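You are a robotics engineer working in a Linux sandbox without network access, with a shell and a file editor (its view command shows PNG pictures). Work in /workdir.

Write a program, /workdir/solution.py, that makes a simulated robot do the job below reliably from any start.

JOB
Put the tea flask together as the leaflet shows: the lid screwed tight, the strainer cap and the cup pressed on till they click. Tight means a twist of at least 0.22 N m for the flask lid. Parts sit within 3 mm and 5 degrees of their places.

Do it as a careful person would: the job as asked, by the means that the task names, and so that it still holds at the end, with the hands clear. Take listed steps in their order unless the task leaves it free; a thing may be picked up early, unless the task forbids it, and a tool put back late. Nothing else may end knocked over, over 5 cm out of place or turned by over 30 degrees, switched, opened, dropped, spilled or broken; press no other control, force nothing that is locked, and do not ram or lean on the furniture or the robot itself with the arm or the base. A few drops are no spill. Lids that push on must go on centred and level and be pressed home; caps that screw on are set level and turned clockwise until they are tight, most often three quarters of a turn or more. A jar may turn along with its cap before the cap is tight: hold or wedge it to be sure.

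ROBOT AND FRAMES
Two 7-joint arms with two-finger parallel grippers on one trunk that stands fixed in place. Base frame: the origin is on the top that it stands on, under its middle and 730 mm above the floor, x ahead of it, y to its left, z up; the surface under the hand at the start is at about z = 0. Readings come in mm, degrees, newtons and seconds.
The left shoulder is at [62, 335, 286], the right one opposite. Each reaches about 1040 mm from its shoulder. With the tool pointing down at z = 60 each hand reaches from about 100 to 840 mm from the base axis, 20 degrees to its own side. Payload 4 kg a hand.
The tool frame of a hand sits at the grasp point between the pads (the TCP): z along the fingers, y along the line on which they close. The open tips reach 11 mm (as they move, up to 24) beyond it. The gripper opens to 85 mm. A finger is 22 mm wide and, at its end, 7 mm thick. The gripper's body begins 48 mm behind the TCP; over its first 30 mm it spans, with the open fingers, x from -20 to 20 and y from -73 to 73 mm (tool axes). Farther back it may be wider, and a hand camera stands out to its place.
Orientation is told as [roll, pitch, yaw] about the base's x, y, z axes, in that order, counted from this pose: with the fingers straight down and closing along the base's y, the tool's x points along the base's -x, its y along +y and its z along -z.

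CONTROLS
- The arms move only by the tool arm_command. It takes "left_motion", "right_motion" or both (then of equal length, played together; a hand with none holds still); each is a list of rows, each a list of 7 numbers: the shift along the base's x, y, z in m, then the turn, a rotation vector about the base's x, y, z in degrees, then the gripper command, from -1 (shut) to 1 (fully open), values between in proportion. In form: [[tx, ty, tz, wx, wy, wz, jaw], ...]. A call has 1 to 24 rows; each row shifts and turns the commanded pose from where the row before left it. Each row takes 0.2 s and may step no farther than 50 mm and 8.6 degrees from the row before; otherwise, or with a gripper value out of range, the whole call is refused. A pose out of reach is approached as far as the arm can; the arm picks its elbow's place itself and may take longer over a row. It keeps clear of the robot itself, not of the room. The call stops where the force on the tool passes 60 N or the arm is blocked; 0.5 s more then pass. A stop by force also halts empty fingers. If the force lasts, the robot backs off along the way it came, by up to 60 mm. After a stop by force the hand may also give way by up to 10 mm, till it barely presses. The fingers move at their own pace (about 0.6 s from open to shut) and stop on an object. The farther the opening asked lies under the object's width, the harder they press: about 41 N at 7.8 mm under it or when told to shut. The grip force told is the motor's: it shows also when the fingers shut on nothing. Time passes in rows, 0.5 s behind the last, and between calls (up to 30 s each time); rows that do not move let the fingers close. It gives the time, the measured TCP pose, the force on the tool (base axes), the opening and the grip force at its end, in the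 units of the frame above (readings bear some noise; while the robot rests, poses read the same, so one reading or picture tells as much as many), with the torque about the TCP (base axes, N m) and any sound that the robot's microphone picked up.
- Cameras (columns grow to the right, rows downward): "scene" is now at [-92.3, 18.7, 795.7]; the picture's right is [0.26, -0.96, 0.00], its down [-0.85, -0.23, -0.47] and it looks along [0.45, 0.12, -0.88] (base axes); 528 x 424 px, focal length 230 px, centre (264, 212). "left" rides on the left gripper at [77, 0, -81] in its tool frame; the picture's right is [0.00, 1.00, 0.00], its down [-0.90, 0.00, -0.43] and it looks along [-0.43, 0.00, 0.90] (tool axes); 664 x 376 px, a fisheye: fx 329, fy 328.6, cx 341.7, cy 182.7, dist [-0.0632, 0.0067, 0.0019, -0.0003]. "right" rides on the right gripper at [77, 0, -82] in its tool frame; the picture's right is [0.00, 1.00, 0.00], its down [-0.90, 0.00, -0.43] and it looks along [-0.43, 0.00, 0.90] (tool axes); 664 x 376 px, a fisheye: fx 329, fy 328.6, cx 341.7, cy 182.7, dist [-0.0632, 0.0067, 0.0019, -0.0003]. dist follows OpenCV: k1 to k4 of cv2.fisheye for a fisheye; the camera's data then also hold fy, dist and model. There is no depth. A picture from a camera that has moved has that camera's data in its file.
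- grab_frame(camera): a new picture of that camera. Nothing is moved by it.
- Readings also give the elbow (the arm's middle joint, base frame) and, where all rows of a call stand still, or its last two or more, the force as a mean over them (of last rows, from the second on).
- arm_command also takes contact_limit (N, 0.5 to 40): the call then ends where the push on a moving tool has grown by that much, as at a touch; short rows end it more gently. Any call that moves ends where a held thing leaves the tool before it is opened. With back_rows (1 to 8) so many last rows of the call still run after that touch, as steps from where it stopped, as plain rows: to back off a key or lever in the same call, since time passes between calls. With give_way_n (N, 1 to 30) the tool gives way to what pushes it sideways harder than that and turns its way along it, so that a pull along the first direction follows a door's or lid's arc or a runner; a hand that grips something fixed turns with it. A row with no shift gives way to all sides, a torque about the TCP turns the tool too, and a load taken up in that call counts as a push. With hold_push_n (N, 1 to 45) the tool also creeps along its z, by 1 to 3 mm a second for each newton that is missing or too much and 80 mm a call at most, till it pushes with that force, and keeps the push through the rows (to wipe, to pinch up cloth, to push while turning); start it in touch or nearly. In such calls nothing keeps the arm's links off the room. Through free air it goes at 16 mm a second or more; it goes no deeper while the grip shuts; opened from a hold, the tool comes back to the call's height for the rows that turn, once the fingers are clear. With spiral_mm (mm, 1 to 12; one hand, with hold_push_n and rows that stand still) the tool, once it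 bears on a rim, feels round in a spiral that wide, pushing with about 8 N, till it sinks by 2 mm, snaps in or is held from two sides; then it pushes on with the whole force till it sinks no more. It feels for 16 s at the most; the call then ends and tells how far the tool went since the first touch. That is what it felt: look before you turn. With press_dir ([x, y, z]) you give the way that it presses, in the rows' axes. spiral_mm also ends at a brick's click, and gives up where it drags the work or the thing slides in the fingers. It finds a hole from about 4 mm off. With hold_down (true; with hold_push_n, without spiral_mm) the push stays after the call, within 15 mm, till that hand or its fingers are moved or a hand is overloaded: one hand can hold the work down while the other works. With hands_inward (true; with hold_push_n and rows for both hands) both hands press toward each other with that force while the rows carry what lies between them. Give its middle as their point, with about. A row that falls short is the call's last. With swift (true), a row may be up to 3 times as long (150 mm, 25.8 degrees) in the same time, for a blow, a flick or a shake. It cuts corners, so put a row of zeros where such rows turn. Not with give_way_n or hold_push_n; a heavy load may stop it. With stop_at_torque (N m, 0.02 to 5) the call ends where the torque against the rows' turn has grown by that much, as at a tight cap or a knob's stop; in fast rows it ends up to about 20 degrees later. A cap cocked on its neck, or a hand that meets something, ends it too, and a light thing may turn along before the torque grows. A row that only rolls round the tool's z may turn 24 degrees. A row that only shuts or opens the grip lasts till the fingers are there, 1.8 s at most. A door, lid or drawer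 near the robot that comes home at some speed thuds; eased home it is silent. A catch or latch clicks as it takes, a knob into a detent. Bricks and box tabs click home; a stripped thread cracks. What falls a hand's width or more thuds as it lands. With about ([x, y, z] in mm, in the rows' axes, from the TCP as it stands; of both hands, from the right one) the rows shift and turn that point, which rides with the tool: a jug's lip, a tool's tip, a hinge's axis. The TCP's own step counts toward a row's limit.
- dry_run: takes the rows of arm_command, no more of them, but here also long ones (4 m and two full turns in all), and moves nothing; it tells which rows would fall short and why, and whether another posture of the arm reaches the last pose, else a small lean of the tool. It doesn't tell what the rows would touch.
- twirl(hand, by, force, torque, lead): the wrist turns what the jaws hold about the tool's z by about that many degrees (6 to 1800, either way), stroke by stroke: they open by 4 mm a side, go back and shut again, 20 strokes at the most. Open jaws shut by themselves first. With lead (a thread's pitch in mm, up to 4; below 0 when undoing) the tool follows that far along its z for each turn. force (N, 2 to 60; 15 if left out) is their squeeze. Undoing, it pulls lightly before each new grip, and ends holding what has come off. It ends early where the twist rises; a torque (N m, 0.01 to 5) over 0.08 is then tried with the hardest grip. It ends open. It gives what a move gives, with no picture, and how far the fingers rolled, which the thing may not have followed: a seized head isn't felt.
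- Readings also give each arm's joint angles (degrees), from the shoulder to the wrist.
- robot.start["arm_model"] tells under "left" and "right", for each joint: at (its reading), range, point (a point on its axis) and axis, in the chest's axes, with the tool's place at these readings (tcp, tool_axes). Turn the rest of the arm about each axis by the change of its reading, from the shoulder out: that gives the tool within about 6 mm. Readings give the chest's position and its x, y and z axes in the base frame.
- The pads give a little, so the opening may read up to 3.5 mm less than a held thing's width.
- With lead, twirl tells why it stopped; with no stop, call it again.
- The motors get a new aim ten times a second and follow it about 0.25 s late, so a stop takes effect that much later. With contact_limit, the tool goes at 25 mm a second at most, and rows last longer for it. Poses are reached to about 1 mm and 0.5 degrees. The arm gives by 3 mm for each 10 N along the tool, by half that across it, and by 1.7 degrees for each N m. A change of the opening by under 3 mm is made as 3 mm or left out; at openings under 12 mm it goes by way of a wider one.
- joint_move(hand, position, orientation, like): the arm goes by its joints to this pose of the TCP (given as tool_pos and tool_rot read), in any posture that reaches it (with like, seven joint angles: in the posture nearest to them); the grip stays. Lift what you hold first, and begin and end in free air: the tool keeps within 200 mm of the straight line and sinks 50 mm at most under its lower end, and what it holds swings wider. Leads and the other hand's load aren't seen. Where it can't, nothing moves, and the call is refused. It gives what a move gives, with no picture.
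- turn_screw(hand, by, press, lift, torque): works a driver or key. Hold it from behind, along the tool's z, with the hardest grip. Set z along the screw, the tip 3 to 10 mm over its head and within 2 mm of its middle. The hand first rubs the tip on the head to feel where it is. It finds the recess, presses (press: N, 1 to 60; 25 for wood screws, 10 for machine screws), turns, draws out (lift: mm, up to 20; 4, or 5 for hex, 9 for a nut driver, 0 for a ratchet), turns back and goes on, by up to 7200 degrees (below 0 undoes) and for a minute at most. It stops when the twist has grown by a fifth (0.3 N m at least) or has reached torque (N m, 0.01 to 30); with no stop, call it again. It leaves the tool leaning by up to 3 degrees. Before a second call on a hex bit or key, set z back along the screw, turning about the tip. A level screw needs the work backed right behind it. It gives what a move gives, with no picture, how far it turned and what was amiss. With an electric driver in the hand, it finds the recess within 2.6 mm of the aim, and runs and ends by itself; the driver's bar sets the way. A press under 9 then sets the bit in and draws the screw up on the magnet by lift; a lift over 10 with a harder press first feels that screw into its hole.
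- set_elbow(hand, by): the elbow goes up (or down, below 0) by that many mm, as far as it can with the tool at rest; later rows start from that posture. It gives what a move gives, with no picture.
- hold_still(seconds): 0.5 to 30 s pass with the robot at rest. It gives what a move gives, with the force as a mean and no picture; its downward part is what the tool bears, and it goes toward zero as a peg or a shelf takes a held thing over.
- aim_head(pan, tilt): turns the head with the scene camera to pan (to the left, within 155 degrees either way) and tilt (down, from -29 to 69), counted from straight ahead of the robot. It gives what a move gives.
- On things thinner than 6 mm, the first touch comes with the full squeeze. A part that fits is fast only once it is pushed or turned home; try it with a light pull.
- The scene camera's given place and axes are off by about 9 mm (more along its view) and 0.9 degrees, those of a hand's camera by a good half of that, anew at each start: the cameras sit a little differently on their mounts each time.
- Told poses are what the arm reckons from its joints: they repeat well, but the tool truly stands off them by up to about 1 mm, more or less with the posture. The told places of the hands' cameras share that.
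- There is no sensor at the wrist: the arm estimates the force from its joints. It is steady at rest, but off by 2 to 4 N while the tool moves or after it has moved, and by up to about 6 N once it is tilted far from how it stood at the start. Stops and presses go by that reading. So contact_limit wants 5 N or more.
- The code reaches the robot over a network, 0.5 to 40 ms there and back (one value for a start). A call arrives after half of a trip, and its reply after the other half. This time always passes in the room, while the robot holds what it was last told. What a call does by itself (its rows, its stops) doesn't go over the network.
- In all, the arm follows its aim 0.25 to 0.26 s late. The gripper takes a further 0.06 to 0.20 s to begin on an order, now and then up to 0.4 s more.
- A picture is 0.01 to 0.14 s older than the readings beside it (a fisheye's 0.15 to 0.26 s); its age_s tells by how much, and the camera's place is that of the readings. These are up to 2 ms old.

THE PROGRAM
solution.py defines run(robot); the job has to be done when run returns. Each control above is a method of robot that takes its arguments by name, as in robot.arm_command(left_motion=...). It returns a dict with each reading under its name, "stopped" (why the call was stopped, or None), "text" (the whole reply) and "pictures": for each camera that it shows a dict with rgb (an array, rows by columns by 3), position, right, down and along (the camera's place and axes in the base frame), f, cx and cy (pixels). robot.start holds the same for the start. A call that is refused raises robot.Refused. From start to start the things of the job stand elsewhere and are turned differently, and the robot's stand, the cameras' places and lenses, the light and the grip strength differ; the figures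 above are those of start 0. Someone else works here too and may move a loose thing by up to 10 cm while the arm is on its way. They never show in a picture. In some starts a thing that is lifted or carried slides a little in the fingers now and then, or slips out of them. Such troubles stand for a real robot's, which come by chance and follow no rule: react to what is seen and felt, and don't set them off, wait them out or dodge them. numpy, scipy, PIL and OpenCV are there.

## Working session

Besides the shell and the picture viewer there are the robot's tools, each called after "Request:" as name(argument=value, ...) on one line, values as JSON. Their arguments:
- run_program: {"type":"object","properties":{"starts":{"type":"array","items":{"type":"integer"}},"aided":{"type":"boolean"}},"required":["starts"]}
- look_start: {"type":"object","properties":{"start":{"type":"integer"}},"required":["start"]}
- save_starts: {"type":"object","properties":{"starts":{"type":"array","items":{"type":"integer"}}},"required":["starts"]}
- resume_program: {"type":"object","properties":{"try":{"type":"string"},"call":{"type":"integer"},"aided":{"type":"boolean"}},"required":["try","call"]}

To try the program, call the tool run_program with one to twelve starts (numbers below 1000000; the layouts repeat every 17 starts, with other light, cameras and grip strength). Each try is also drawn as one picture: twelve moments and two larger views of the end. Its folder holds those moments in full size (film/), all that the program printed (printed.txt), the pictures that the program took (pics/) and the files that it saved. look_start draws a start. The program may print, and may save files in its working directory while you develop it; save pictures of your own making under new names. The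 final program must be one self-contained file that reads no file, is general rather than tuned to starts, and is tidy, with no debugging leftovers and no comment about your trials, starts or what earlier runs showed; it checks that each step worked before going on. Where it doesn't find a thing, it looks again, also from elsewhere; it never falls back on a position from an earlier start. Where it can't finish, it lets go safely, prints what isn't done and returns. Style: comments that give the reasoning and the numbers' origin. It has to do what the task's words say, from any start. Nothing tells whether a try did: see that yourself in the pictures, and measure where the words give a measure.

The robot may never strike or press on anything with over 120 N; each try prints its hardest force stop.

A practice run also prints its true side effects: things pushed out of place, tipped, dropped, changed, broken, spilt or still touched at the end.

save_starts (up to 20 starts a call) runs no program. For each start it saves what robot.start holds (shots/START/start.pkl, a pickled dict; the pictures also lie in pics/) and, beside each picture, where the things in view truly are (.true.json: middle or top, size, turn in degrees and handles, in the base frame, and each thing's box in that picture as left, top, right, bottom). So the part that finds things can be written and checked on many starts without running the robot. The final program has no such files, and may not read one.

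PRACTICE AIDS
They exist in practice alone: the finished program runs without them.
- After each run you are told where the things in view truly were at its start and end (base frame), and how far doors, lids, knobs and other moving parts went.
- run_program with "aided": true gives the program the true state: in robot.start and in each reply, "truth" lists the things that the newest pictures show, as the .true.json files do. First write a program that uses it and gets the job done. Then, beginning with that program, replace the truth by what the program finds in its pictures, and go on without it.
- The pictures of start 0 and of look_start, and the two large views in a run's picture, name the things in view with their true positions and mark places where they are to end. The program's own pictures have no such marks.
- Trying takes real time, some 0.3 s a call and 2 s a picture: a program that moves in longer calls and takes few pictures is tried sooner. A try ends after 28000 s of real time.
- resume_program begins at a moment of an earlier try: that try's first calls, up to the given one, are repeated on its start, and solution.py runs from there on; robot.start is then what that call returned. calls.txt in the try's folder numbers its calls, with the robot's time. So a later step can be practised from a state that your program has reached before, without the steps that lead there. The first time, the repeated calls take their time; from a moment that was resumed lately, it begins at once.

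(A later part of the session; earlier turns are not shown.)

View /tmp/ov0.png

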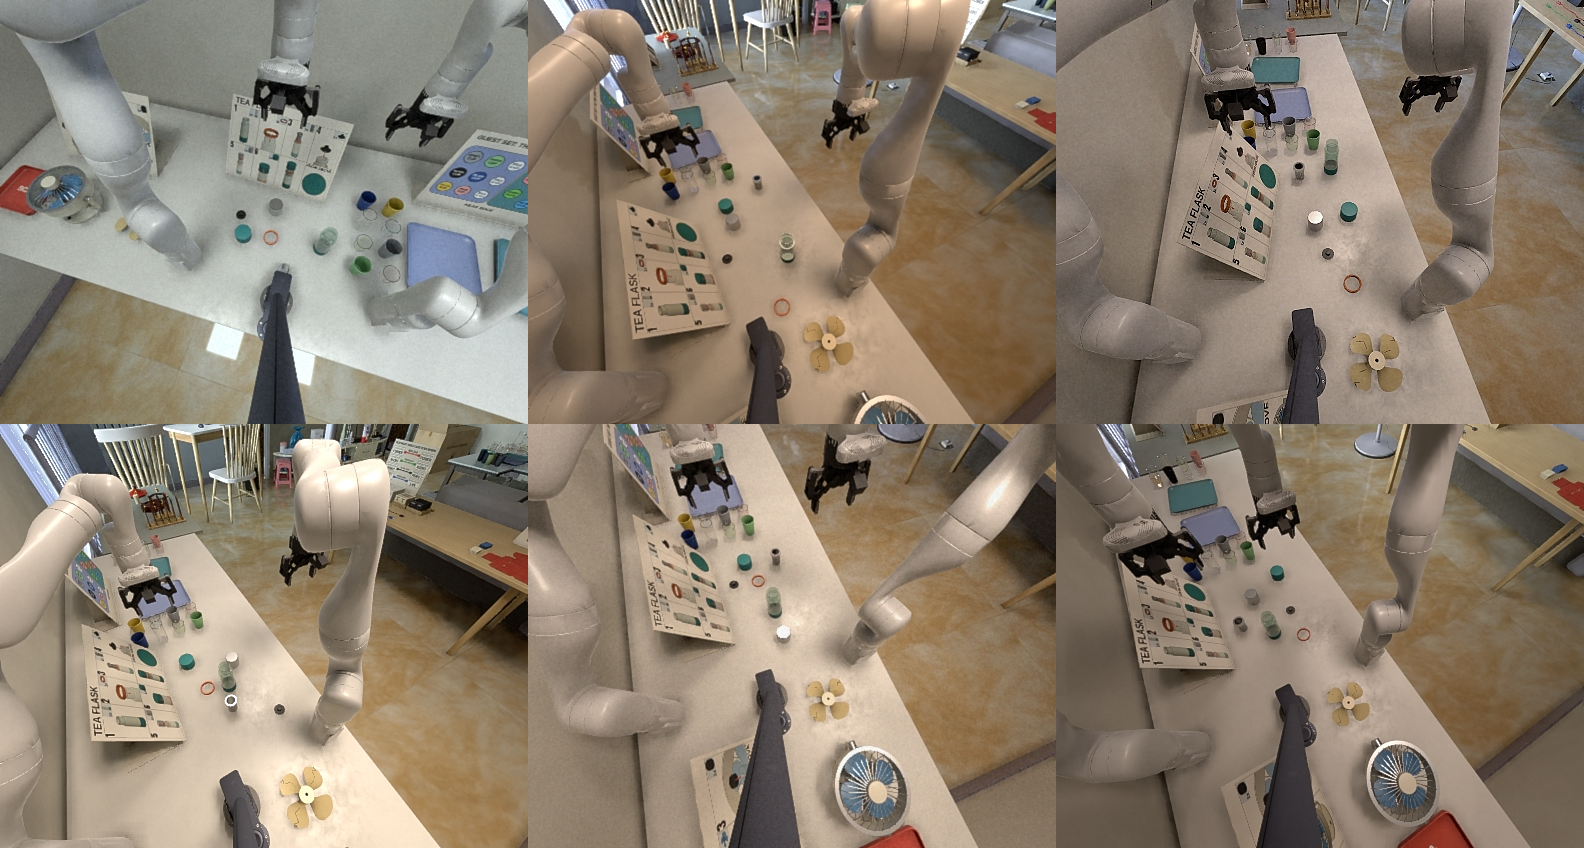

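View /tmp/ov1.png

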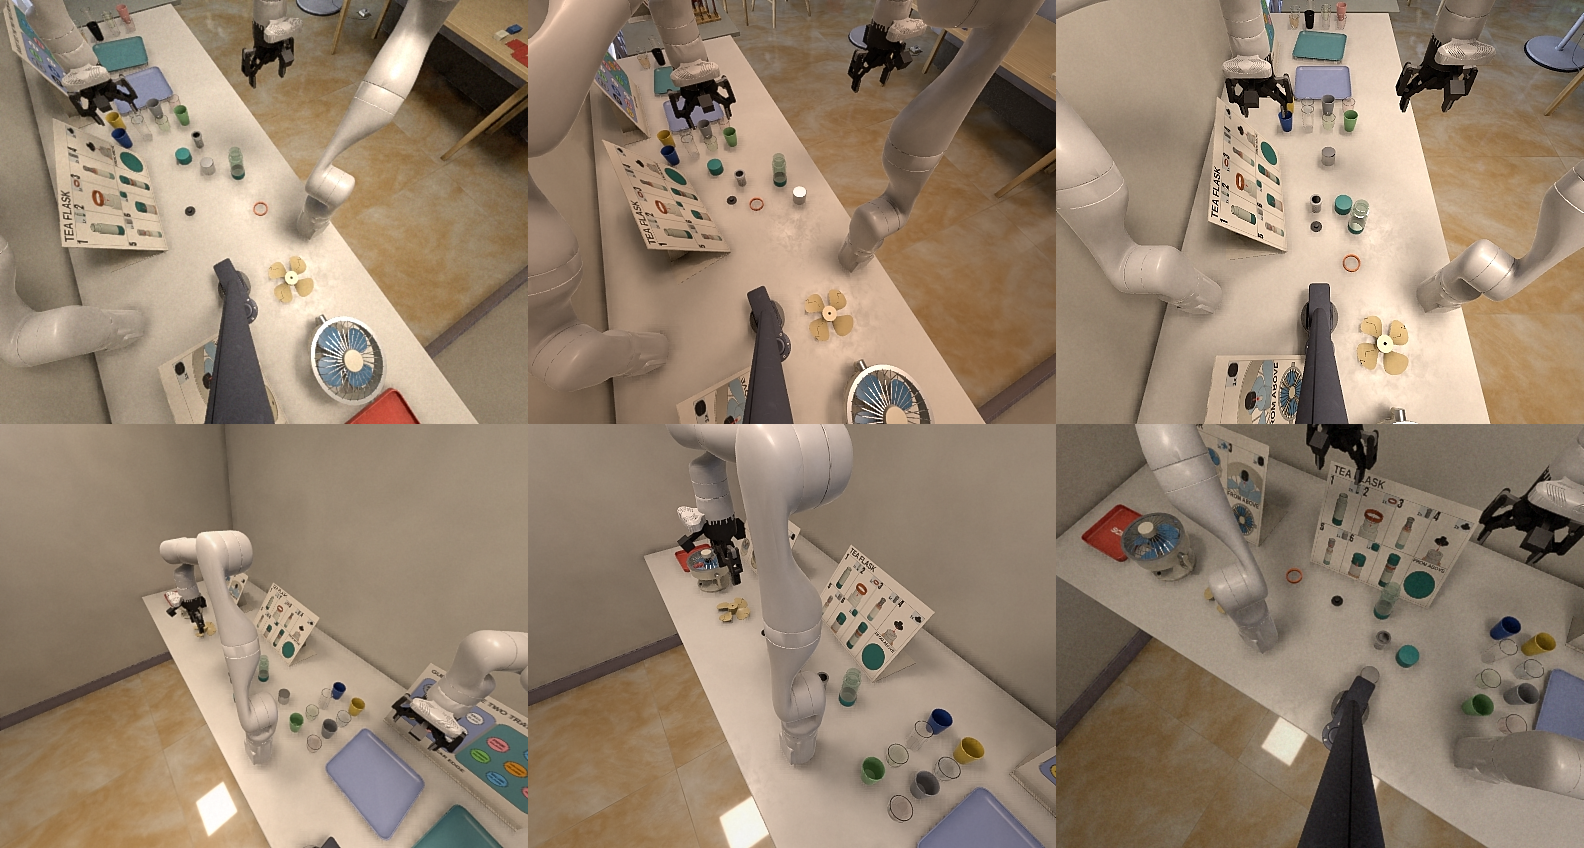

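View /tmp/ov2.png

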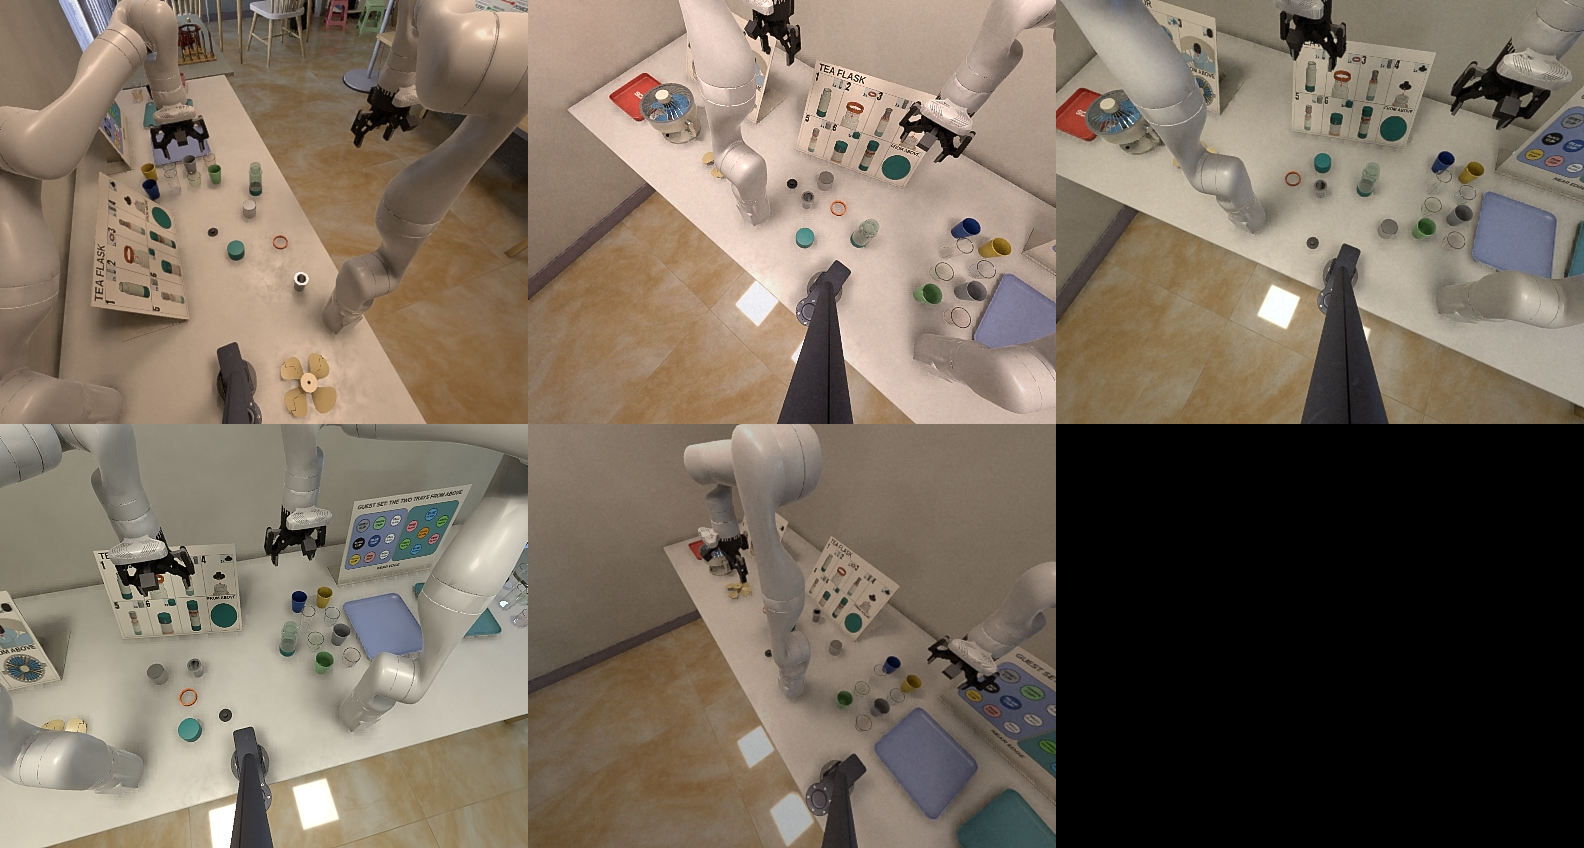

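```bash
mkdir -p /workdir/dev; cd /workdir; cat > dev/base.py <<'E'
import numpy as np, cv2
from scipy.spatial.transform import Rotation as Rot
R0=np.diag([-1.,1,-1])
def rpy(r,p,y): return Rot.from_euler('xyz',[r,p,y],degrees=True).as_matrix()@R0
class Bot:
    def __init__(s,robot):
        s.r=robot; s.last=robot.start; s.jaw={'left':1,'right':1}
    def pos(s,h): return np.array(s.last[h+'_tool_pos'],float)
    def rot(s,h): return rpy(*s.last[h+'_tool_rot'])
    def call(s,name,**k):
        r=getattr(s.r,name)(**k)
        if 'left_tool_pos' in r: s.last=r
        return r
    def rows(s,h,p,R=None,jaw=None,step=45,astep=8):
        if R is None: R=s.rot(h)
        if jaw is not None: s.jaw[h]=jaw
        d=np.array(p,float)-s.pos(h); w=Rot.from_matrix(R@s.rot(h).T).as_rotvec(degrees=True)
        n=int(max(1,np.ceil(np.linalg.norm(d)/step),np.ceil(np.linalg.norm(w)/astep)))
        return [[*(d/n/1000),*(w/n),s.jaw[h]]]*n
    def go(s,h,p,R=None,jaw=None,step=45,astep=8,**k):
        rows=s.rows(h,p,R,jaw,step,astep)
        while rows:
            r=s.call('arm_command',**{h+'_motion':[list(map(float,x)) for x in rows[:24]]},**k); rows=rows[24:]
            if r['stopped']: print('STOPPED',r['stopped']); break
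        return r
    def show(s,h,tag=''):
        r=s.last
        print(tag,'t',r['clock'],h,'p',r[h+'_tool_pos'],'r',r[h+'_tool_rot'],'F',r[h+'_ft_force'],'M',r[h+'_moment'],'w',r[h+'_width'],'g',r[h+'_grip_force'],'q',r.get(h+'_joint angles'),'stop',r['stopped'],[l for l in r['text'].split('\n') if 'sound' in l or 'hear' in l])
    def look(s,h,cam,target,yaw=None):
        # place hand camera at cam, looking at target
        d=np.array(target,float)-cam; d/=np.linalg.norm(d)
        if yaw is None: yaw=np.degrees(np.arctan2(d[1],d[0]))
        hor=d[0]*np.cos(np.radians(yaw))+d[1]*np.sin(np.radians(yaw))
        a=np.degrees(np.arctan2(hor,-d[2]))
        R=rpy(0,-(a-25.5),yaw)
        p=np.array(cam)-R@np.array([77,0,-81.])
        s.go(h,p,R); s.show(h)
        return s.call('grab_frame',camera=h)
E
cat dev/base.py > solution.py; cat >> solution.py <<'E'
def run(robot):
    b=Bot(robot)
    print(b.r.start.keys())
    h='left'
    r=b.look(h,[280,125,330],[490,113,140]); print(r['text'], r.keys())
    r=b.go(h,b.pos(h)); print(r['text'], r.keys(), r['pictures'].keys())
    for y in [250,180,110,40,-20]:
        b.look(h,[360,y,290],[520,y-10,190],yaw=-4)
    for y in [-20,60,150,240]:
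        b.look(h,[320,y,220],[470,y-10,90],yaw=-4)
E
```

```text
(no output)
```

Request:
run_program(starts=[0], aided=true)

```text
start 0: the program ran to its end; ended at 14 s after 21 calls; force stops 0; side effects: none; picture: runs/003_start0/film.png
truly, at the start (base frame, mm): tea flask middle [215.0, -107.0, 74.0], turned -49.0 degrees; seal ring middle [206.0, 72.0, 5.0], turned -58.0 degrees; tea strainer middle [92.0, 0.0, 33.0], turned -74.0 degrees; strainer cap middle [262.0, 204.0, 11.0], turned -75.0 degrees; flask lid middle [319.0, 84.0, 27.0], turned -98.0 degrees; flask cup middle [186.0, 169.0, 20.0], turned 178.0 degrees; guest cup middle [430.0, -233.0, 36.0], turned -86.0 degrees; guest cup middle [428.0, -330.0, 36.0], turned 51.0 degrees; tall guest glass middle [342.0, -233.0, 50.0], turned 99.0 degrees; dimpled guest glass middle [345.0, -330.0, 28.0], turned 50.0 degrees; flask leaflet middle [512.0, 113.0, 133.0], turned -94.0 degrees; dimpled guest glass middle [260.0, -238.0, 28.0], turned 37.0 degrees; guest cup middle [261.0, -325.0, 36.0], turned -50.0 degrees; guest cup middle [174.0, -233.0, 36.0], turned 111.0 degrees; dimpled guest glass middle [175.0, -329.0, 28.0], turned 99.0 degrees; guest set leaflet middle [557.0, -635.0, 160.0], turned -90.0 degrees
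truly, at the end (base frame, mm): tea flask middle [215.0, -107.0, 74.0], turned -49.0 degrees; seal ring middle [206.0, 72.0, 5.0], turned -58.0 degrees; tea strainer middle [92.0, 0.0, 33.0], turned -74.0 degrees; strainer cap middle [262.0, 204.0, 11.0], turned -75.0 degrees; flask lid middle [319.0, 84.0, 27.0], turned -98.0 degrees; flask cup middle [186.0, 169.0, 20.0], turned 178.0 degrees; flask leaflet middle [512.0, 113.0, 133.0], turned -94.0 degrees; guest cup middle [430.0, -233.0, 36.0], turned -86.0 degrees; guest cup middle [428.0, -330.0, 36.0], turned 51.0 degrees; tall guest glass middle [342.0, -233.0, 50.0], turned 99.0 degrees; dimpled guest glass middle [345.0, -330.0, 28.0], turned 50.0 degrees; dimpled guest glass middle [260.0, -238.0, 28.0], turned 37.0 degrees; guest cup middle [261.0, -325.0, 36.0], turned -50.0 degrees; guest cup middle [174.0, -233.0, 36.0], turned 111.0 degrees; dimpled guest glass middle [175.0, -329.0, 28.0], turned 99.0 degrees; guest set leaflet middle [557.0, -635.0, 160.0], turned -90.0 degrees
ool_rot: [0.0, 0.0, -0.1]
right_ft_force: [0.0, 0.1, -0.1]
right_mean force: [0.02, -0.01, 0.0]
right_moment: [-0.02, 0.0, 0.01]
right_width: 85.2
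right_grip_force: 0.0
right_joint angles: [-23.7, 27.8, -56.2, 84.2, 23.1, 80.4, 146.7]
right_elbow: [231.9, -413.9, 661.1]
left joints allow a turn about the tool's z of: [40.0, -300.0]
chest position: [0.1, -0.1, 285.9]
chest axes: [[1.0, 0.0, 0.0], [0.0, 1.0, 0.0], [0.0, 0.0, 1.0]]
head pan, tilt: [15.4, 62.1] dict_keys(['stopped', 'text', 'clock', 'left_tool_pos', 'left_tool_rot', 'left_ft_force', 'left_mean force', 'left_moment', 'left_width', 'left_grip_force', 'left_joint angles', 'left_elbow', 'right_tool_pos', 'right_tool_rot', 'right_ft_force', 'right_mean force', 'right_moment', 'right_width', 'right_grip_force', 'right_joint angles', 'right_elbow', "left joints allow a turn about the tool's z of", 'chest position', 'chest axes', 'head pan, tilt', 'truth', 'pictures']) dict_keys([])
 t 3.6 left p [468.2, 242.8, 262.9] r [-0.2, -32.8, -3.9] F [0.6, 0.3, 1.2] M [-0.37, 0.1, -0.38] w 85.2 g 0.1 q [12.1, -0.3, -4.7, 126.0, 17.3, 23.1, 153.1] stop None []
 t 4.6 left p [468.3, 172.1, 263.4] r [-0.1, -32.8, -3.8] F [0.6, 0.9, -0.1] M [-0.31, 0.1, -0.41] w 85.2 g 0.0 q [20.7, 3.9, -10.9, 121.5, 32.8, 28.8, 127.1] stop None []
 t 6.4 left p [468.1, 102.9, 262.7] r [0.1, -32.2, -4.0] F [0.1, 0.7, -0.5] M [-0.32, -0.11, -0.41] w 85.2 g 0.1 q [33.1, 9.4, -9.5, 114.9, 37.8, 35.5, 114.5] stop None []
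 t 7.3 left p [467.8, 32.5, 263.4] r [0.3, -32.6, -4.0] F [1.2, 1.8, 0.0] M [-0.37, 0.3, -0.64] w 85.2 g 0.1 q [40.8, 15.6, -11.3, 106.9, 41.6, 42.1, 105.1] stop None []
 t 8.4 left p [467.8, -27.4, 263.0] r [-0.2, -32.6, -4.2] F [0.7, 1.9, -0.6] M [-0.47, 0.04, -0.43] w 85.2 g 0.0 q [45.6, 21.2, -12.5, 98.9, 42.5, 46.9, 101.7] stop None []
 t 9.6 left p [423.6, -26.5, 177.3] r [-0.4, -23.9, -3.6] F [3.0, 0.2, 1.5] M [-0.02, 0.43, -0.25] w 85.2 g 0.2 q [46.5, 26.5, -12.4, 104.6, 38.9, 40.9, 98.8] stop None []
 t 11.3 left p [422.9, 51.9, 176.4] r [0.2, -23.7, -4.3] F [2.0, 0.5, -0.5] M [-0.22, 0.15, -0.21] w 85.2 g 0.0 q [38.5, 20.0, -12.5, 115.5, 39.6, 34.2, 103.5] stop None []
 t 12.5 left p [423.4, 143.4, 176.4] r [0.1, -23.2, -4.2] F [0.9, 1.2, 0.2] M [-0.36, 0.03, -0.26] w 85.2 g 0.0 q [25.0, 13.3, -13.1, 125.5, 36.8, 26.4, 115.9] stop None []
 t 13.7 left p [422.9, 232.6, 176.9] r [-0.1, -23.8, -3.6] F [2.1, 1.0, -0.4] M [-0.44, 0.03, -0.4] w 85.2 g 0.1 q [7.3, 8.1, -14.3, 132.7, 28.8, 18.6, 136.8] stop None []
```

```bash
cd /workdir; ls runs/003_start0 runs/003_start0/pics; cat runs/003_start0/calls.txt | cut -c1-200; head -60 runs/003_start0/printed.txt | cut -c1-400
```

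```text
runs/003_start0:
calls.txt
film
film.png
pics
printed.txt
solution.py

runs/003_start0/pics:
000_left.json
000_left.png
000_right.json
000_right.png
000_scene.json
000_scene.png
002_left.json
002_left.png
005_left.json
005_left.png
007_left.json
007_left.png
010_left.json
010_left.png
012_left.json
012_left.png
014_left.json
014_left.png
016_left.json
016_left.png
018_left.json
018_left.png
021_left.json
021_left.png
023_left.json
023_left.png
1 1.3 s arm_command
2 1.3 s grab_frame
3 2.1 s arm_command
4 3.6 s arm_command
5 3.6 s grab_frame
6 4.6 s arm_command
7 4.7 s grab_frame
8 6.4 s arm_command
9 6.4 s grab_frame
10 7.3 s arm_command
11 7.4 s grab_frame
12 8.4 s arm_command
13 8.4 s grab_frame
14 9.6 s arm_command
15 9.6 s grab_frame
16 11.3 s arm_command
17 11.4 s grab_frame
18 12.5 s arm_command
19 12.6 s grab_frame
20 13.7 s arm_command
21 13.7 s grab_frame
dict_keys(['stopped', 'text', 'clock', 'left_tool_pos', 'left_tool_rot', 'left_ft_force', 'left_moment', 'left_width', 'left_grip_force', 'left_joint angles', 'left_elbow', 'right_tool_pos', 'right_tool_rot', 'right_ft_force', 'right_moment', 'right_width', 'right_grip_force', 'right_joint angles', 'right_elbow', 'chest position', 'chest axes', 'head pan, tilt', 'truth', 'pictures', 'arm_model'])
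 t 1.3 left p [381.9, 119.1, 284.8] r [0.2, -22.2, -3.4] F [1.7, 0.2, -0.5] M [-0.24, 0.03, -0.06] w 85.2 g 0.1 q [26.0, 1.5, -19.0, 114.1, 20.2, 49.5, 127.2] stop None []
taken dict_keys(['stopped', 'text', 'taken', 'truth', 'pictures'])
clock: 2.1
left_tool_pos: [382.0, 119.3, 284.6]
left_tool_rot: [0.2, -22.2, -3.4]
left_ft_force: [1.7, 0.3, -0.5]
left_mean force: [1.79, 0.29, -0.54]
left_moment: [-0.24, 0.06, -0.07]
left_width: 85.2
left_grip_force: 0.1
left_joint angles: [26.0, 1.4, -19.0, 114.1, 20.1, 49.5, 127.2]
left_elbow: [70.1, 330.9, 707.1]
right_tool_pos: [488.1, -239.5, 301.0]
right_tool_rot: [0.0, 0.0, -0.1]
right_ft_force: [0.0, 0.1, -0.1]
right_mean force: [0.02, -0.01, 0.0]
right_moment: [-0.02, 0.0, 0.01]
right_width: 85.2
right_grip_force: 0.0
right_joint angles: [-23.7, 27.8, -56.2, 84.2, 23.1, 80.4, 146.7]
right_elbow: [231.9, -413.9, 661.1]
left joints allow a turn about the tool's z of: [40.0, -300.0]
chest position: [0.1, -0.1, 285.9]
chest axes: [[1.0, 0.0, 0.0], [0.0, 1.0, 0.0], [0.0, 0.0, 1.0]]
head pan, tilt: [15.4, 62.1] dict_keys(['stopped', 'text', 'clock', 'left_tool_pos', 'left_tool_rot', 'left_ft_force', 'left_mean force', 'left_moment', 'left_width', 'left_grip_force', 'left_joint angles', 'left_elbow', 'right_tool_pos', 'right_tool_rot', 'right_ft_force', 'right_mean force', 'right_moment', 'right_width', 'right_grip_force', 'right_joint angles', 'right_elbow', "left joints allo
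 t 3.6 left p [468.2, 242.8, 262.9] r [-0.2, -32.8, -3.9] F [0.6, 0.3, 1.2] M [-0.37, 0.1, -0.38] w 85.2 g 0.1 q [12.1, -0.3, -4.7, 126.0, 17.3, 23.1, 153.1] stop None []
 t 4.6 left p [468.3, 172.1, 263.4] r [-0.1, -32.8, -3.8] F [0.6, 0.9, -0.1] M [-0.31, 0.1, -0.41] w 85.2 g 0.0 q [20.7, 3.9, -10.9, 121.5, 32.8, 28.8, 127.1] stop None []
 t 6.4 left p [468.1, 102.9, 262.7] r [0.1, -32.2, -4.0] F [0.1, 0.7, -0.5] M [-0.32, -0.11, -0.41] w 85.2 g 0.1 q [33.1, 9.4, -9.5, 114.9, 37.8, 35.5, 114.5] stop None []
 t 7.3 left p [467.8, 32.5, 263.4] r [0.3, -32.6, -4.0] F [1.2, 1.8, 0.0] M [-0.37, 0.3, -0.64] w 85.2 g 0.1 q [40.8, 15.6, -11.3, 106.9, 41.6, 42.1, 105.1] stop None []
 t 8.4 left p [467.8, -27.4, 263.0] r [-0.2, -32.6, -4.2] F [0.7, 1.9, -0.6] M [-0.47, 0.04, -0.43] w 85.2 g 0.0 q [45.6, 21.2, -12.5, 98.9, 42.5, 46.9, 101.7] stop None []
 t 9.6 left p [423.6, -26.5, 177.3] r [-0.4, -23.9, -3.6] F [3.0, 0.2, 1.5] M [-0.02, 0.43, -0.25] w 85.2 g 0.2 q [46.5, 26.5, -12.4, 104.6, 38.9, 40.9, 98.8] stop None []
 t 11.3 left p [422.9, 51.9, 176.4] r [0.2, -23.7, -4.3] F [2.0, 0.5, -0.5] M [-0.22, 0.15, -0.21] w 85.2 g 0.0 q [38.5, 20.0, -12.5, 115.5, 39.6, 34.2, 103.5] stop None []
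 t 12.5 left p [423.4, 143.4, 176.4] r [0.1, -23.2, -4.2] F [0.9, 1.2, 0.2] M [-0.36, 0.03, -0.26] w 85.2 g 0.0 q [25.0, 13.3, -13.1, 125.5, 36.8, 26.4, 115.9] stop None []
 t 13.7 left p [422.9, 232.6, 176.9] r [-0.1, -23.8, -3.6] F [2.1, 1.0, -0.4] M [-0.44, 0.03, -0.4] w 85.2 g 0.1 q [7.3, 8.1, -14.3, 132.7, 28.8, 18.6, 136.8] stop None []
```

View /workdir/runs/003_start0/film.png

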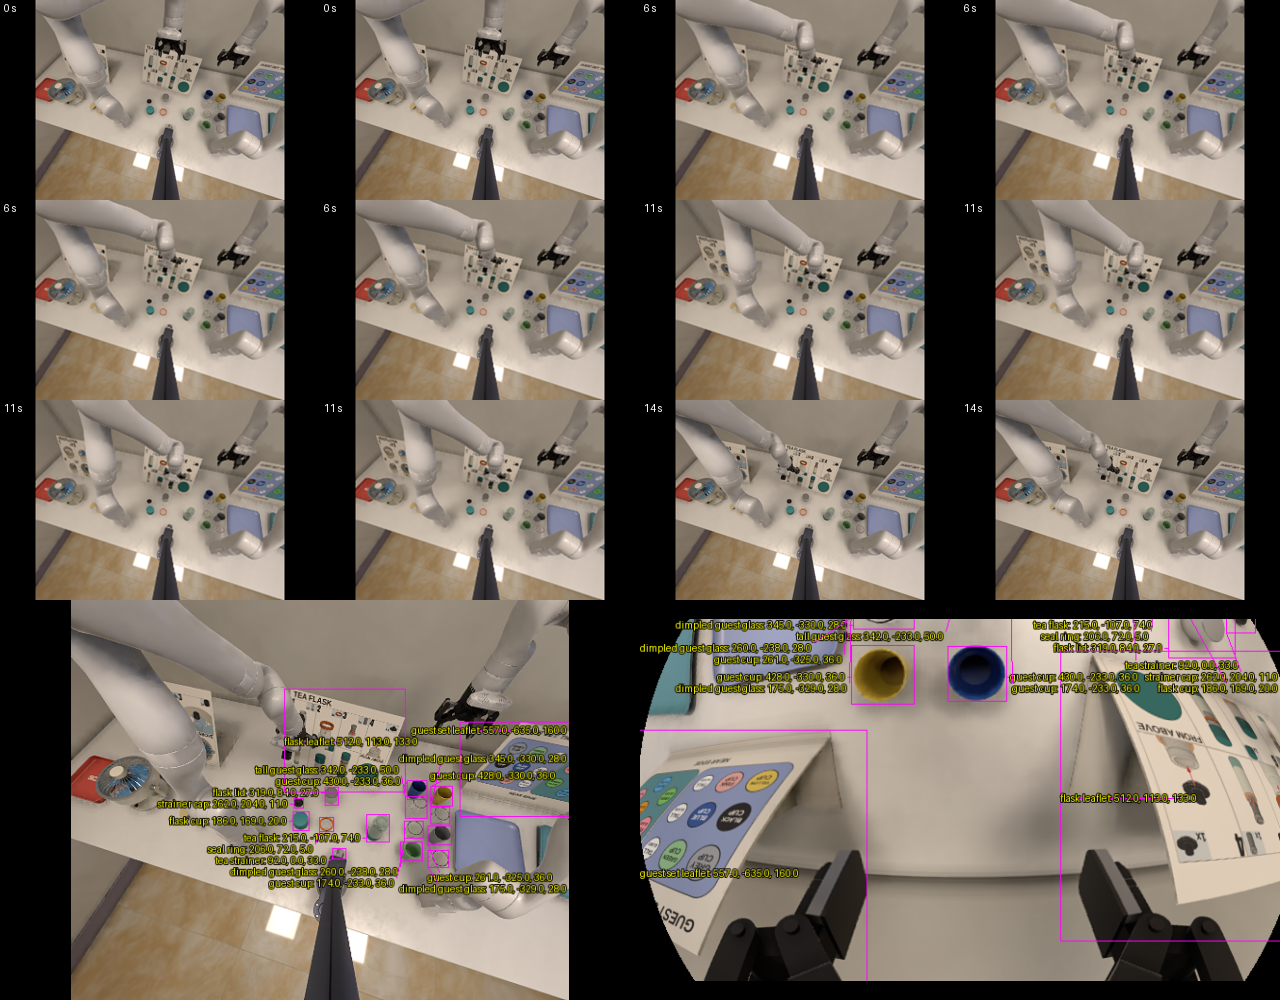

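```bash
cd /workdir; cat > dev/mont.py <<'E'
import sys,cv2,numpy as np
def mont(files,out,cols=2,scale=1,rot=True,crop=None):
    ims=[]
    for f in files:
        im=cv2.imread(f)
        if crop: im=im[crop[1]:crop[3],crop[0]:crop[2]]
        if rot: im=im[::-1,::-1].copy()
        im=cv2.resize(im,None,fx=scale,fy=scale,interpolation=cv2.INTER_CUBIC)
        cv2.putText(im,f.split('/')[-1],(4,14),0,.45,(0,255,255),1)
        ims.append(im)
    H=max(i.shape[0] for i in ims);W=max(i.shape[1] for i in ims)
    ims=[cv2.copyMakeBorder(i,0,H-i.shape[0],0,W-i.shape[1],0) for i in ims]
    while len(ims)%cols: ims.append(np.zeros_like(ims[0]))
    cv2.imwrite(out,np.vstack([np.hstack(ims[i:i+cols]) for i in range(0,len(ims),cols)]))
if __name__=='__main__':
    import argparse
    a=argparse.ArgumentParser();a.add_argument('f',nargs='+');a.add_argument('-o',default='/tmp/m.png');a.add_argument('-c',type=int,default=2);a.add_argument('-s',type=float,default=1);a.add_argument('-r',action='store_true');a.add_argument('--crop',type=int,nargs=4)
    a=a.parse_args();mont(a.f,a.o,a.c,a.s,a.r,a.crop)
E
P=runs/003_start0/pics; python3 dev/mont.py $P/002_left.png -r -s 2.2 -c 1 -o /tmp/m1.png; python3 dev/mont.py $P/{007,010,012,014,016,018,021,023}_left.png -r -s 1.4 -c 3 --crop 150 0 520 376 -o /tmp/m2.png
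```

```text
(no output)
```

View /tmp/m1.png

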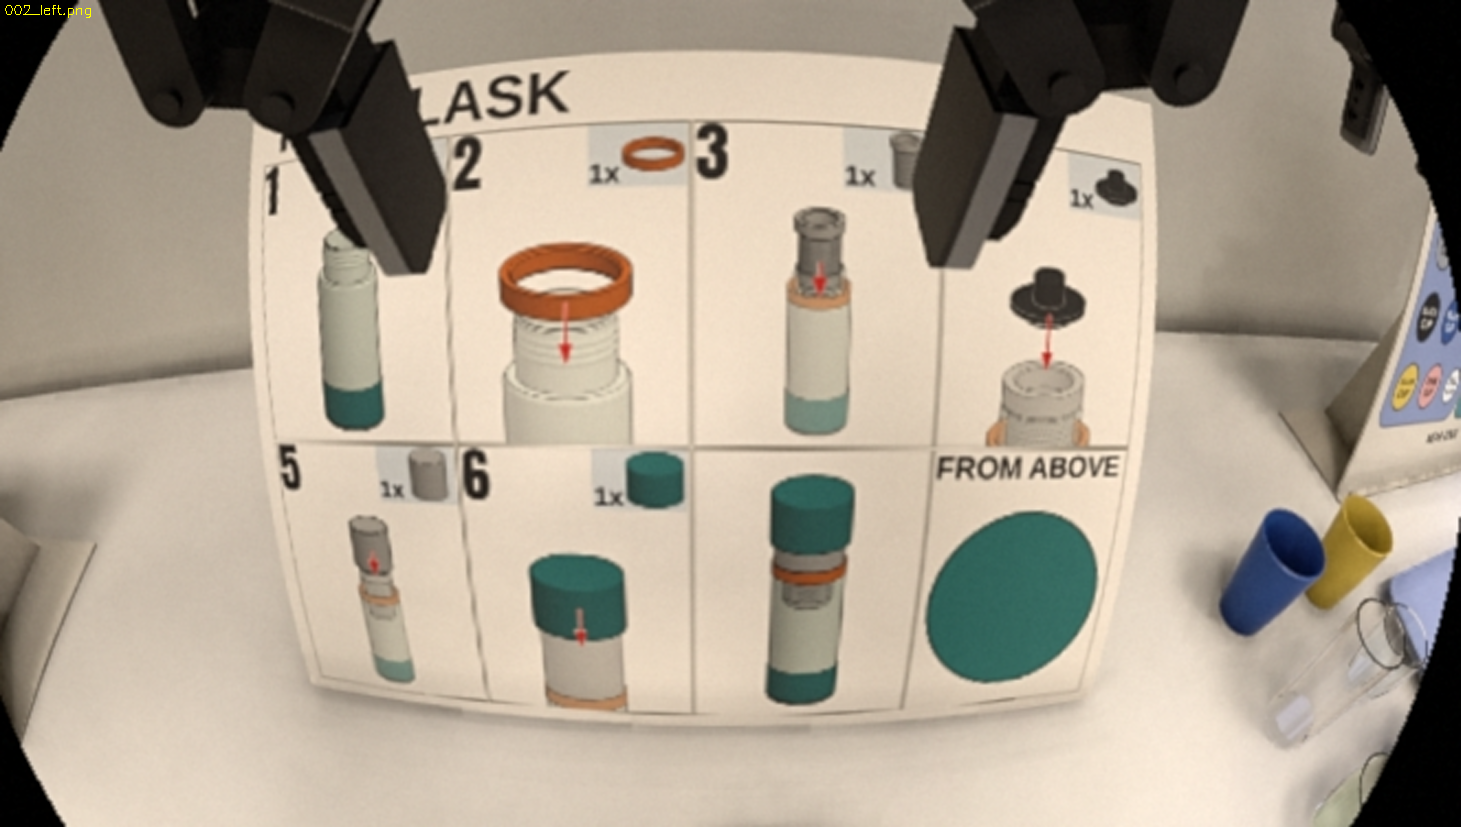

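View /tmp/m2.png

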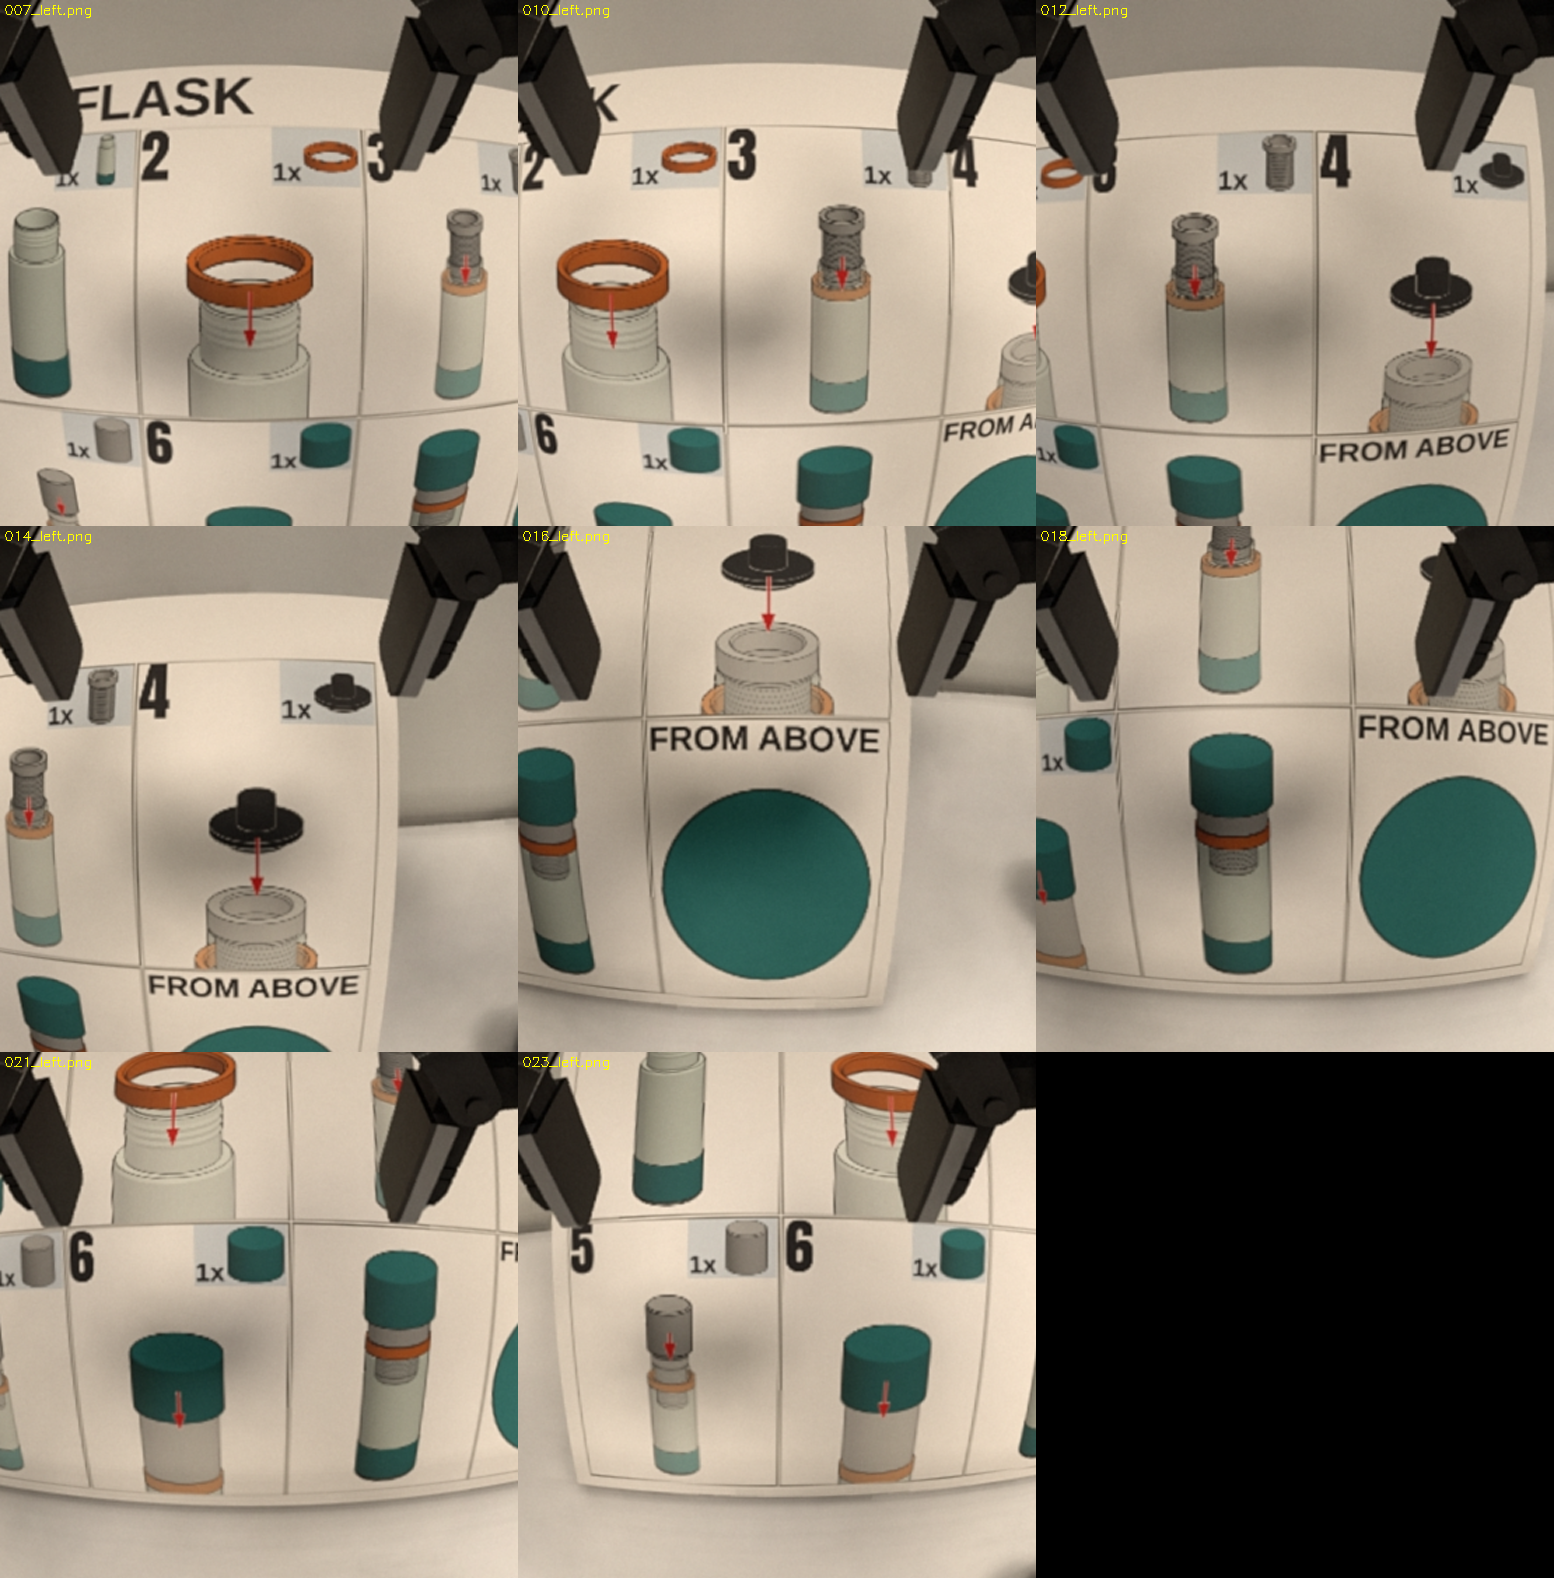

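```bash
cd /workdir; cat dev/base.py > solution.py; cat >> solution.py <<'E'
def run(robot):
    b=Bot(robot)
    h='left'
    T={'flask':[215,-107,148],'ring':[206,72,10],'strainer':[92,0,65],'cap':[262,204,21],'lid':[319,84,53],'cup':[186,169,40]}
    b.go('right',[450,-400,350])
    for n in ['lid','cap','cup','ring','flask']:
        p=np.array(T[n],float)
        b.go(h,[p[0],p[1],230],rpy(0,0,0)); 
        b.go(h,p+[0,0,40],rpy(0,0,0)); b.show(h,n); b.call('grab_frame',camera=h)
        b.go(h,p+[0,0,100],rpy(0,0,0)); b.show(h,n); b.call('grab_frame',camera=h)
        b.go(h,[p[0],p[1],230],rpy(0,0,0)); 
    p=np.array(T['strainer'],float)
    b.go(h,[200,0,230],rpy(0,0,0));
    b.go(h,[200,0,230],rpy(0,0,-135));
    b.go(h,p+[0,0,100]); b.show(h,n); b.call('grab_frame',camera=h)
    b.go(h,p+[0,0,40]); b.show(h,n); b.call('grab_frame',camera=h)
    b.go(h,[200,50,230]);
    b.go(h,[200,50,230],rpy(0,0,-90));
    b.look(h,[215,90,200],[215,-107,110])
    b.look(h,[215,70,170],[215,-107,110])
E
```

```text
(no output)
```

Request:
run_program(starts=[0], aided=true)

```text
start 0: the program ran to its end; ended at 42 s after 43 calls; force stops 0; side effects: none; picture: runs/004_start0/film.png
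truly, at the start (base frame, mm): tea flask middle [215.0, -107.0, 74.0], turned -49.0 degrees; seal ring middle [206.0, 72.0, 5.0], turned -58.0 degrees; tea strainer middle [92.0, 0.0, 33.0], turned -74.0 degrees; strainer cap middle [262.0, 204.0, 11.0], turned -75.0 degrees; flask lid middle [319.0, 84.0, 27.0], turned -98.0 degrees; flask cup middle [186.0, 169.0, 20.0], turned 178.0 degrees; guest cup middle [430.0, -233.0, 36.0], turned -86.0 degrees; guest cup middle [428.0, -330.0, 36.0], turned 51.0 degrees; tall guest glass middle [342.0, -233.0, 50.0], turned 99.0 degrees; dimpled guest glass middle [345.0, -330.0, 28.0], turned 50.0 degrees; flask leaflet middle [512.0, 113.0, 133.0], turned -94.0 degrees; dimpled guest glass middle [260.0, -238.0, 28.0], turned 37.0 degrees; guest cup middle [261.0, -325.0, 36.0], turned -50.0 degrees; guest cup middle [174.0, -233.0, 36.0], turned 111.0 degrees; dimpled guest glass middle [175.0, -329.0, 28.0], turned 99.0 degrees; guest set leaflet middle [557.0, -635.0, 160.0], turned -90.0 degrees
truly, at the end (base frame, mm): tea flask middle [215.0, -107.0, 74.0], turned -49.0 degrees; seal ring middle [206.0, 72.0, 5.0], turned -58.0 degrees; tea strainer middle [92.0, 0.0, 33.0], turned -74.0 degrees; strainer cap middle [262.0, 204.0, 11.0], turned -75.0 degrees; flask lid middle [319.0, 84.0, 27.0], turned -98.0 degrees; flask cup middle [186.0, 169.0, 20.0], turned 178.0 degrees; guest cup middle [174.0, -233.0, 36.0], turned 111.0 degrees; dimpled guest glass middle [260.0, -238.0, 28.0], turned 37.0 degrees; tall guest glass middle [342.0, -233.0, 50.0], turned 99.0 degrees; guest cup middle [261.0, -325.0, 36.0], turned -50.0 degrees; guest cup middle [430.0, -233.0, 36.0], turned -86.0 degrees; guest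 cup middle [428.0, -330.0, 36.0], turned 51.0 degrees; dimpled guest glass middle [175.0, -329.0, 28.0], turned 99.0 degrees; flask leaflet middle [512.0, 113.0, 133.0], turned -94.0 degrees; guest set leaflet middle [557.0, -635.0, 160.0], turned -90.0 degrees; dimpled guest glass middle [345.0, -330.0, 28.0], turned 50.0 degrees
lid t 4.0 left p [319.1, 83.8, 92.2] r [0.0, 0.0, -0.1] F [1.0, -0.2, -0.1] M [0.14, 0.09, -0.14] w 85.2 g 0.1 q [31.8, 27.2, -15.3, 120.1, 12.4, 34.2, 124.3] stop None []
lid t 5.0 left p [319.6, 84.5, 153.9] r [-0.1, -0.1, -0.1] F [0.5, -0.4, 0.4] M [-0.12, 0.09, -0.22] w 85.2 g 0.0 q [28.5, 19.8, -18.9, 115.8, 8.9, 45.6, 127.5] stop None []
cap t 9.2 left p [261.8, 203.7, 61.0] r [0.2, 0.4, 0.0] F [0.4, -0.8, 0.3] M [0.02, -0.02, -0.1] w 85.2 g 0.0 q [24.7, 22.9, -8.8, 142.6, 12.5, 15.6, 135.1] stop None []
cap t 10.2 left p [262.0, 204.8, 121.3] r [-0.2, -0.3, 0.0] F [2.1, -0.8, 0.3] M [0.09, 0.18, -0.13] w 85.2 g 0.1 q [17.1, 11.0, -16.5, 138.4, 6.1, 30.9, 141.5] stop None []
cup t 14.4 left p [186.5, 168.6, 97.9] r [-0.3, 0.2, 0.0] F [0.6, -0.5, -0.4] M [0.01, -0.18, 0.03] w 85.2 g 0.0 q [17.4, 15.9, -40.1, 144.9, 24.5, 24.6, 101.2] stop None []
cup t 15.4 left p [185.7, 169.2, 139.8] r [0.0, -0.3, 0.0] F [1.3, -0.5, 0.5] M [-0.09, 0.11, -0.1] w 85.2 g 0.0 q [3.9, 6.6, -51.2, 140.5, 9.3, 35.6, 117.6] stop None []
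ring t 19.9 left p [206.4, 72.1, 50.5] r [0.0, 0.2, 0.1] F [0.8, -0.6, 0.5] M [-0.04, 0.02, 0.1] w 85.2 g 0.1 q [36.5, 32.2, -31.4, 132.6, 41.0, 24.8, 77.8] stop None []
ring t 21.7 left p [206.1, 70.6, 109.9] r [-0.1, 0.1, 0.1] F [2.6, -0.2, -0.3] M [-0.22, 0.28, -0.03] w 85.2 g 0.0 q [25.9, 24.7, -44.2, 128.8, 29.2, 36.5, 88.3] stop None []
flask t 25.7 left p [215.0, -107.7, 188.5] r [0.0, 0.0, -0.2] F [1.3, 0.7, 0.2] M [-0.19, 0.15, 0.02] w 85.2 g 0.0 q [41.6, 35.5, -46.3, 92.2, 27.8, 64.4, 85.4] stop None []
flask t 26.8 left p [215.0, -105.9, 248.0] r [-0.1, 0.0, -0.2] F [1.6, 0.7, 0.0] M [-0.17, 0.23, -0.15] w 85.2 g 0.0 q [40.2, 31.7, -48.7, 86.3, 24.3, 73.0, 88.4] stop None []
flask t 34.8 left p [91.5, 0.2, 164.7] r [0.6, 0.2, -135.1] F [0.9, 0.4, -0.2] M [-0.07, 0.05, -0.06] w 85.2 g 0.2 q [36.8, 69.7, -108.7, 118.4, 63.7, 96.2, 155.2] stop None []
flask t 35.7 left p [91.4, -0.2, 105.1] r [0.3, 0.0, -135.0] F [0.5, 0.0, 1.5] M [-0.17, 0.19, -0.13] w 85.2 g 0.2 q [37.5, 75.8, -102.6, 123.0, 71.6, 92.7, 152.5] stop None []
 t 40.7 left p [214.9, -20.8, 187.5] r [0.1, -39.8, -90.3] F [1.1, -0.7, 0.8] M [0.01, 0.1, -0.27] w 85.2 g 0.1 q [-2.2, 77.1, -117.4, 140.9, 93.1, 72.8, 123.5] stop None []
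 t 42.3 left p [214.8, -41.5, 168.9] r [-0.3, -45.7, -90.1] F [1.1, -1.5, 0.7] M [0.05, 0.04, -0.16] w 85.2 g 0.0 q [0.3, 85.5, -114.3, 144.4, 105.8, 75.0, 120.7] stop None []
```

```bash
cd /workdir; P=runs/004_start0/pics; ls $P/*left.png; python3 dev/mont.py $(ls $P/*left.png | tail -n +2) -s 1.3 -c 4 --crop 190 40 490 376 -o /tmp/m2.png
```

```text
runs/004_start0/pics/000_left.png
runs/004_start0/pics/004_left.png
runs/004_start0/pics/007_left.png
runs/004_start0/pics/011_left.png
runs/004_start0/pics/014_left.png
runs/004_start0/pics/018_left.png
runs/004_start0/pics/021_left.png
runs/004_start0/pics/025_left.png
runs/004_start0/pics/028_left.png
runs/004_start0/pics/032_left.png
runs/004_start0/pics/035_left.png
runs/004_start0/pics/041_left.png
runs/004_start0/pics/043_left.png
runs/004_start0/pics/048_left.png
runs/004_start0/pics/050_left.png
```

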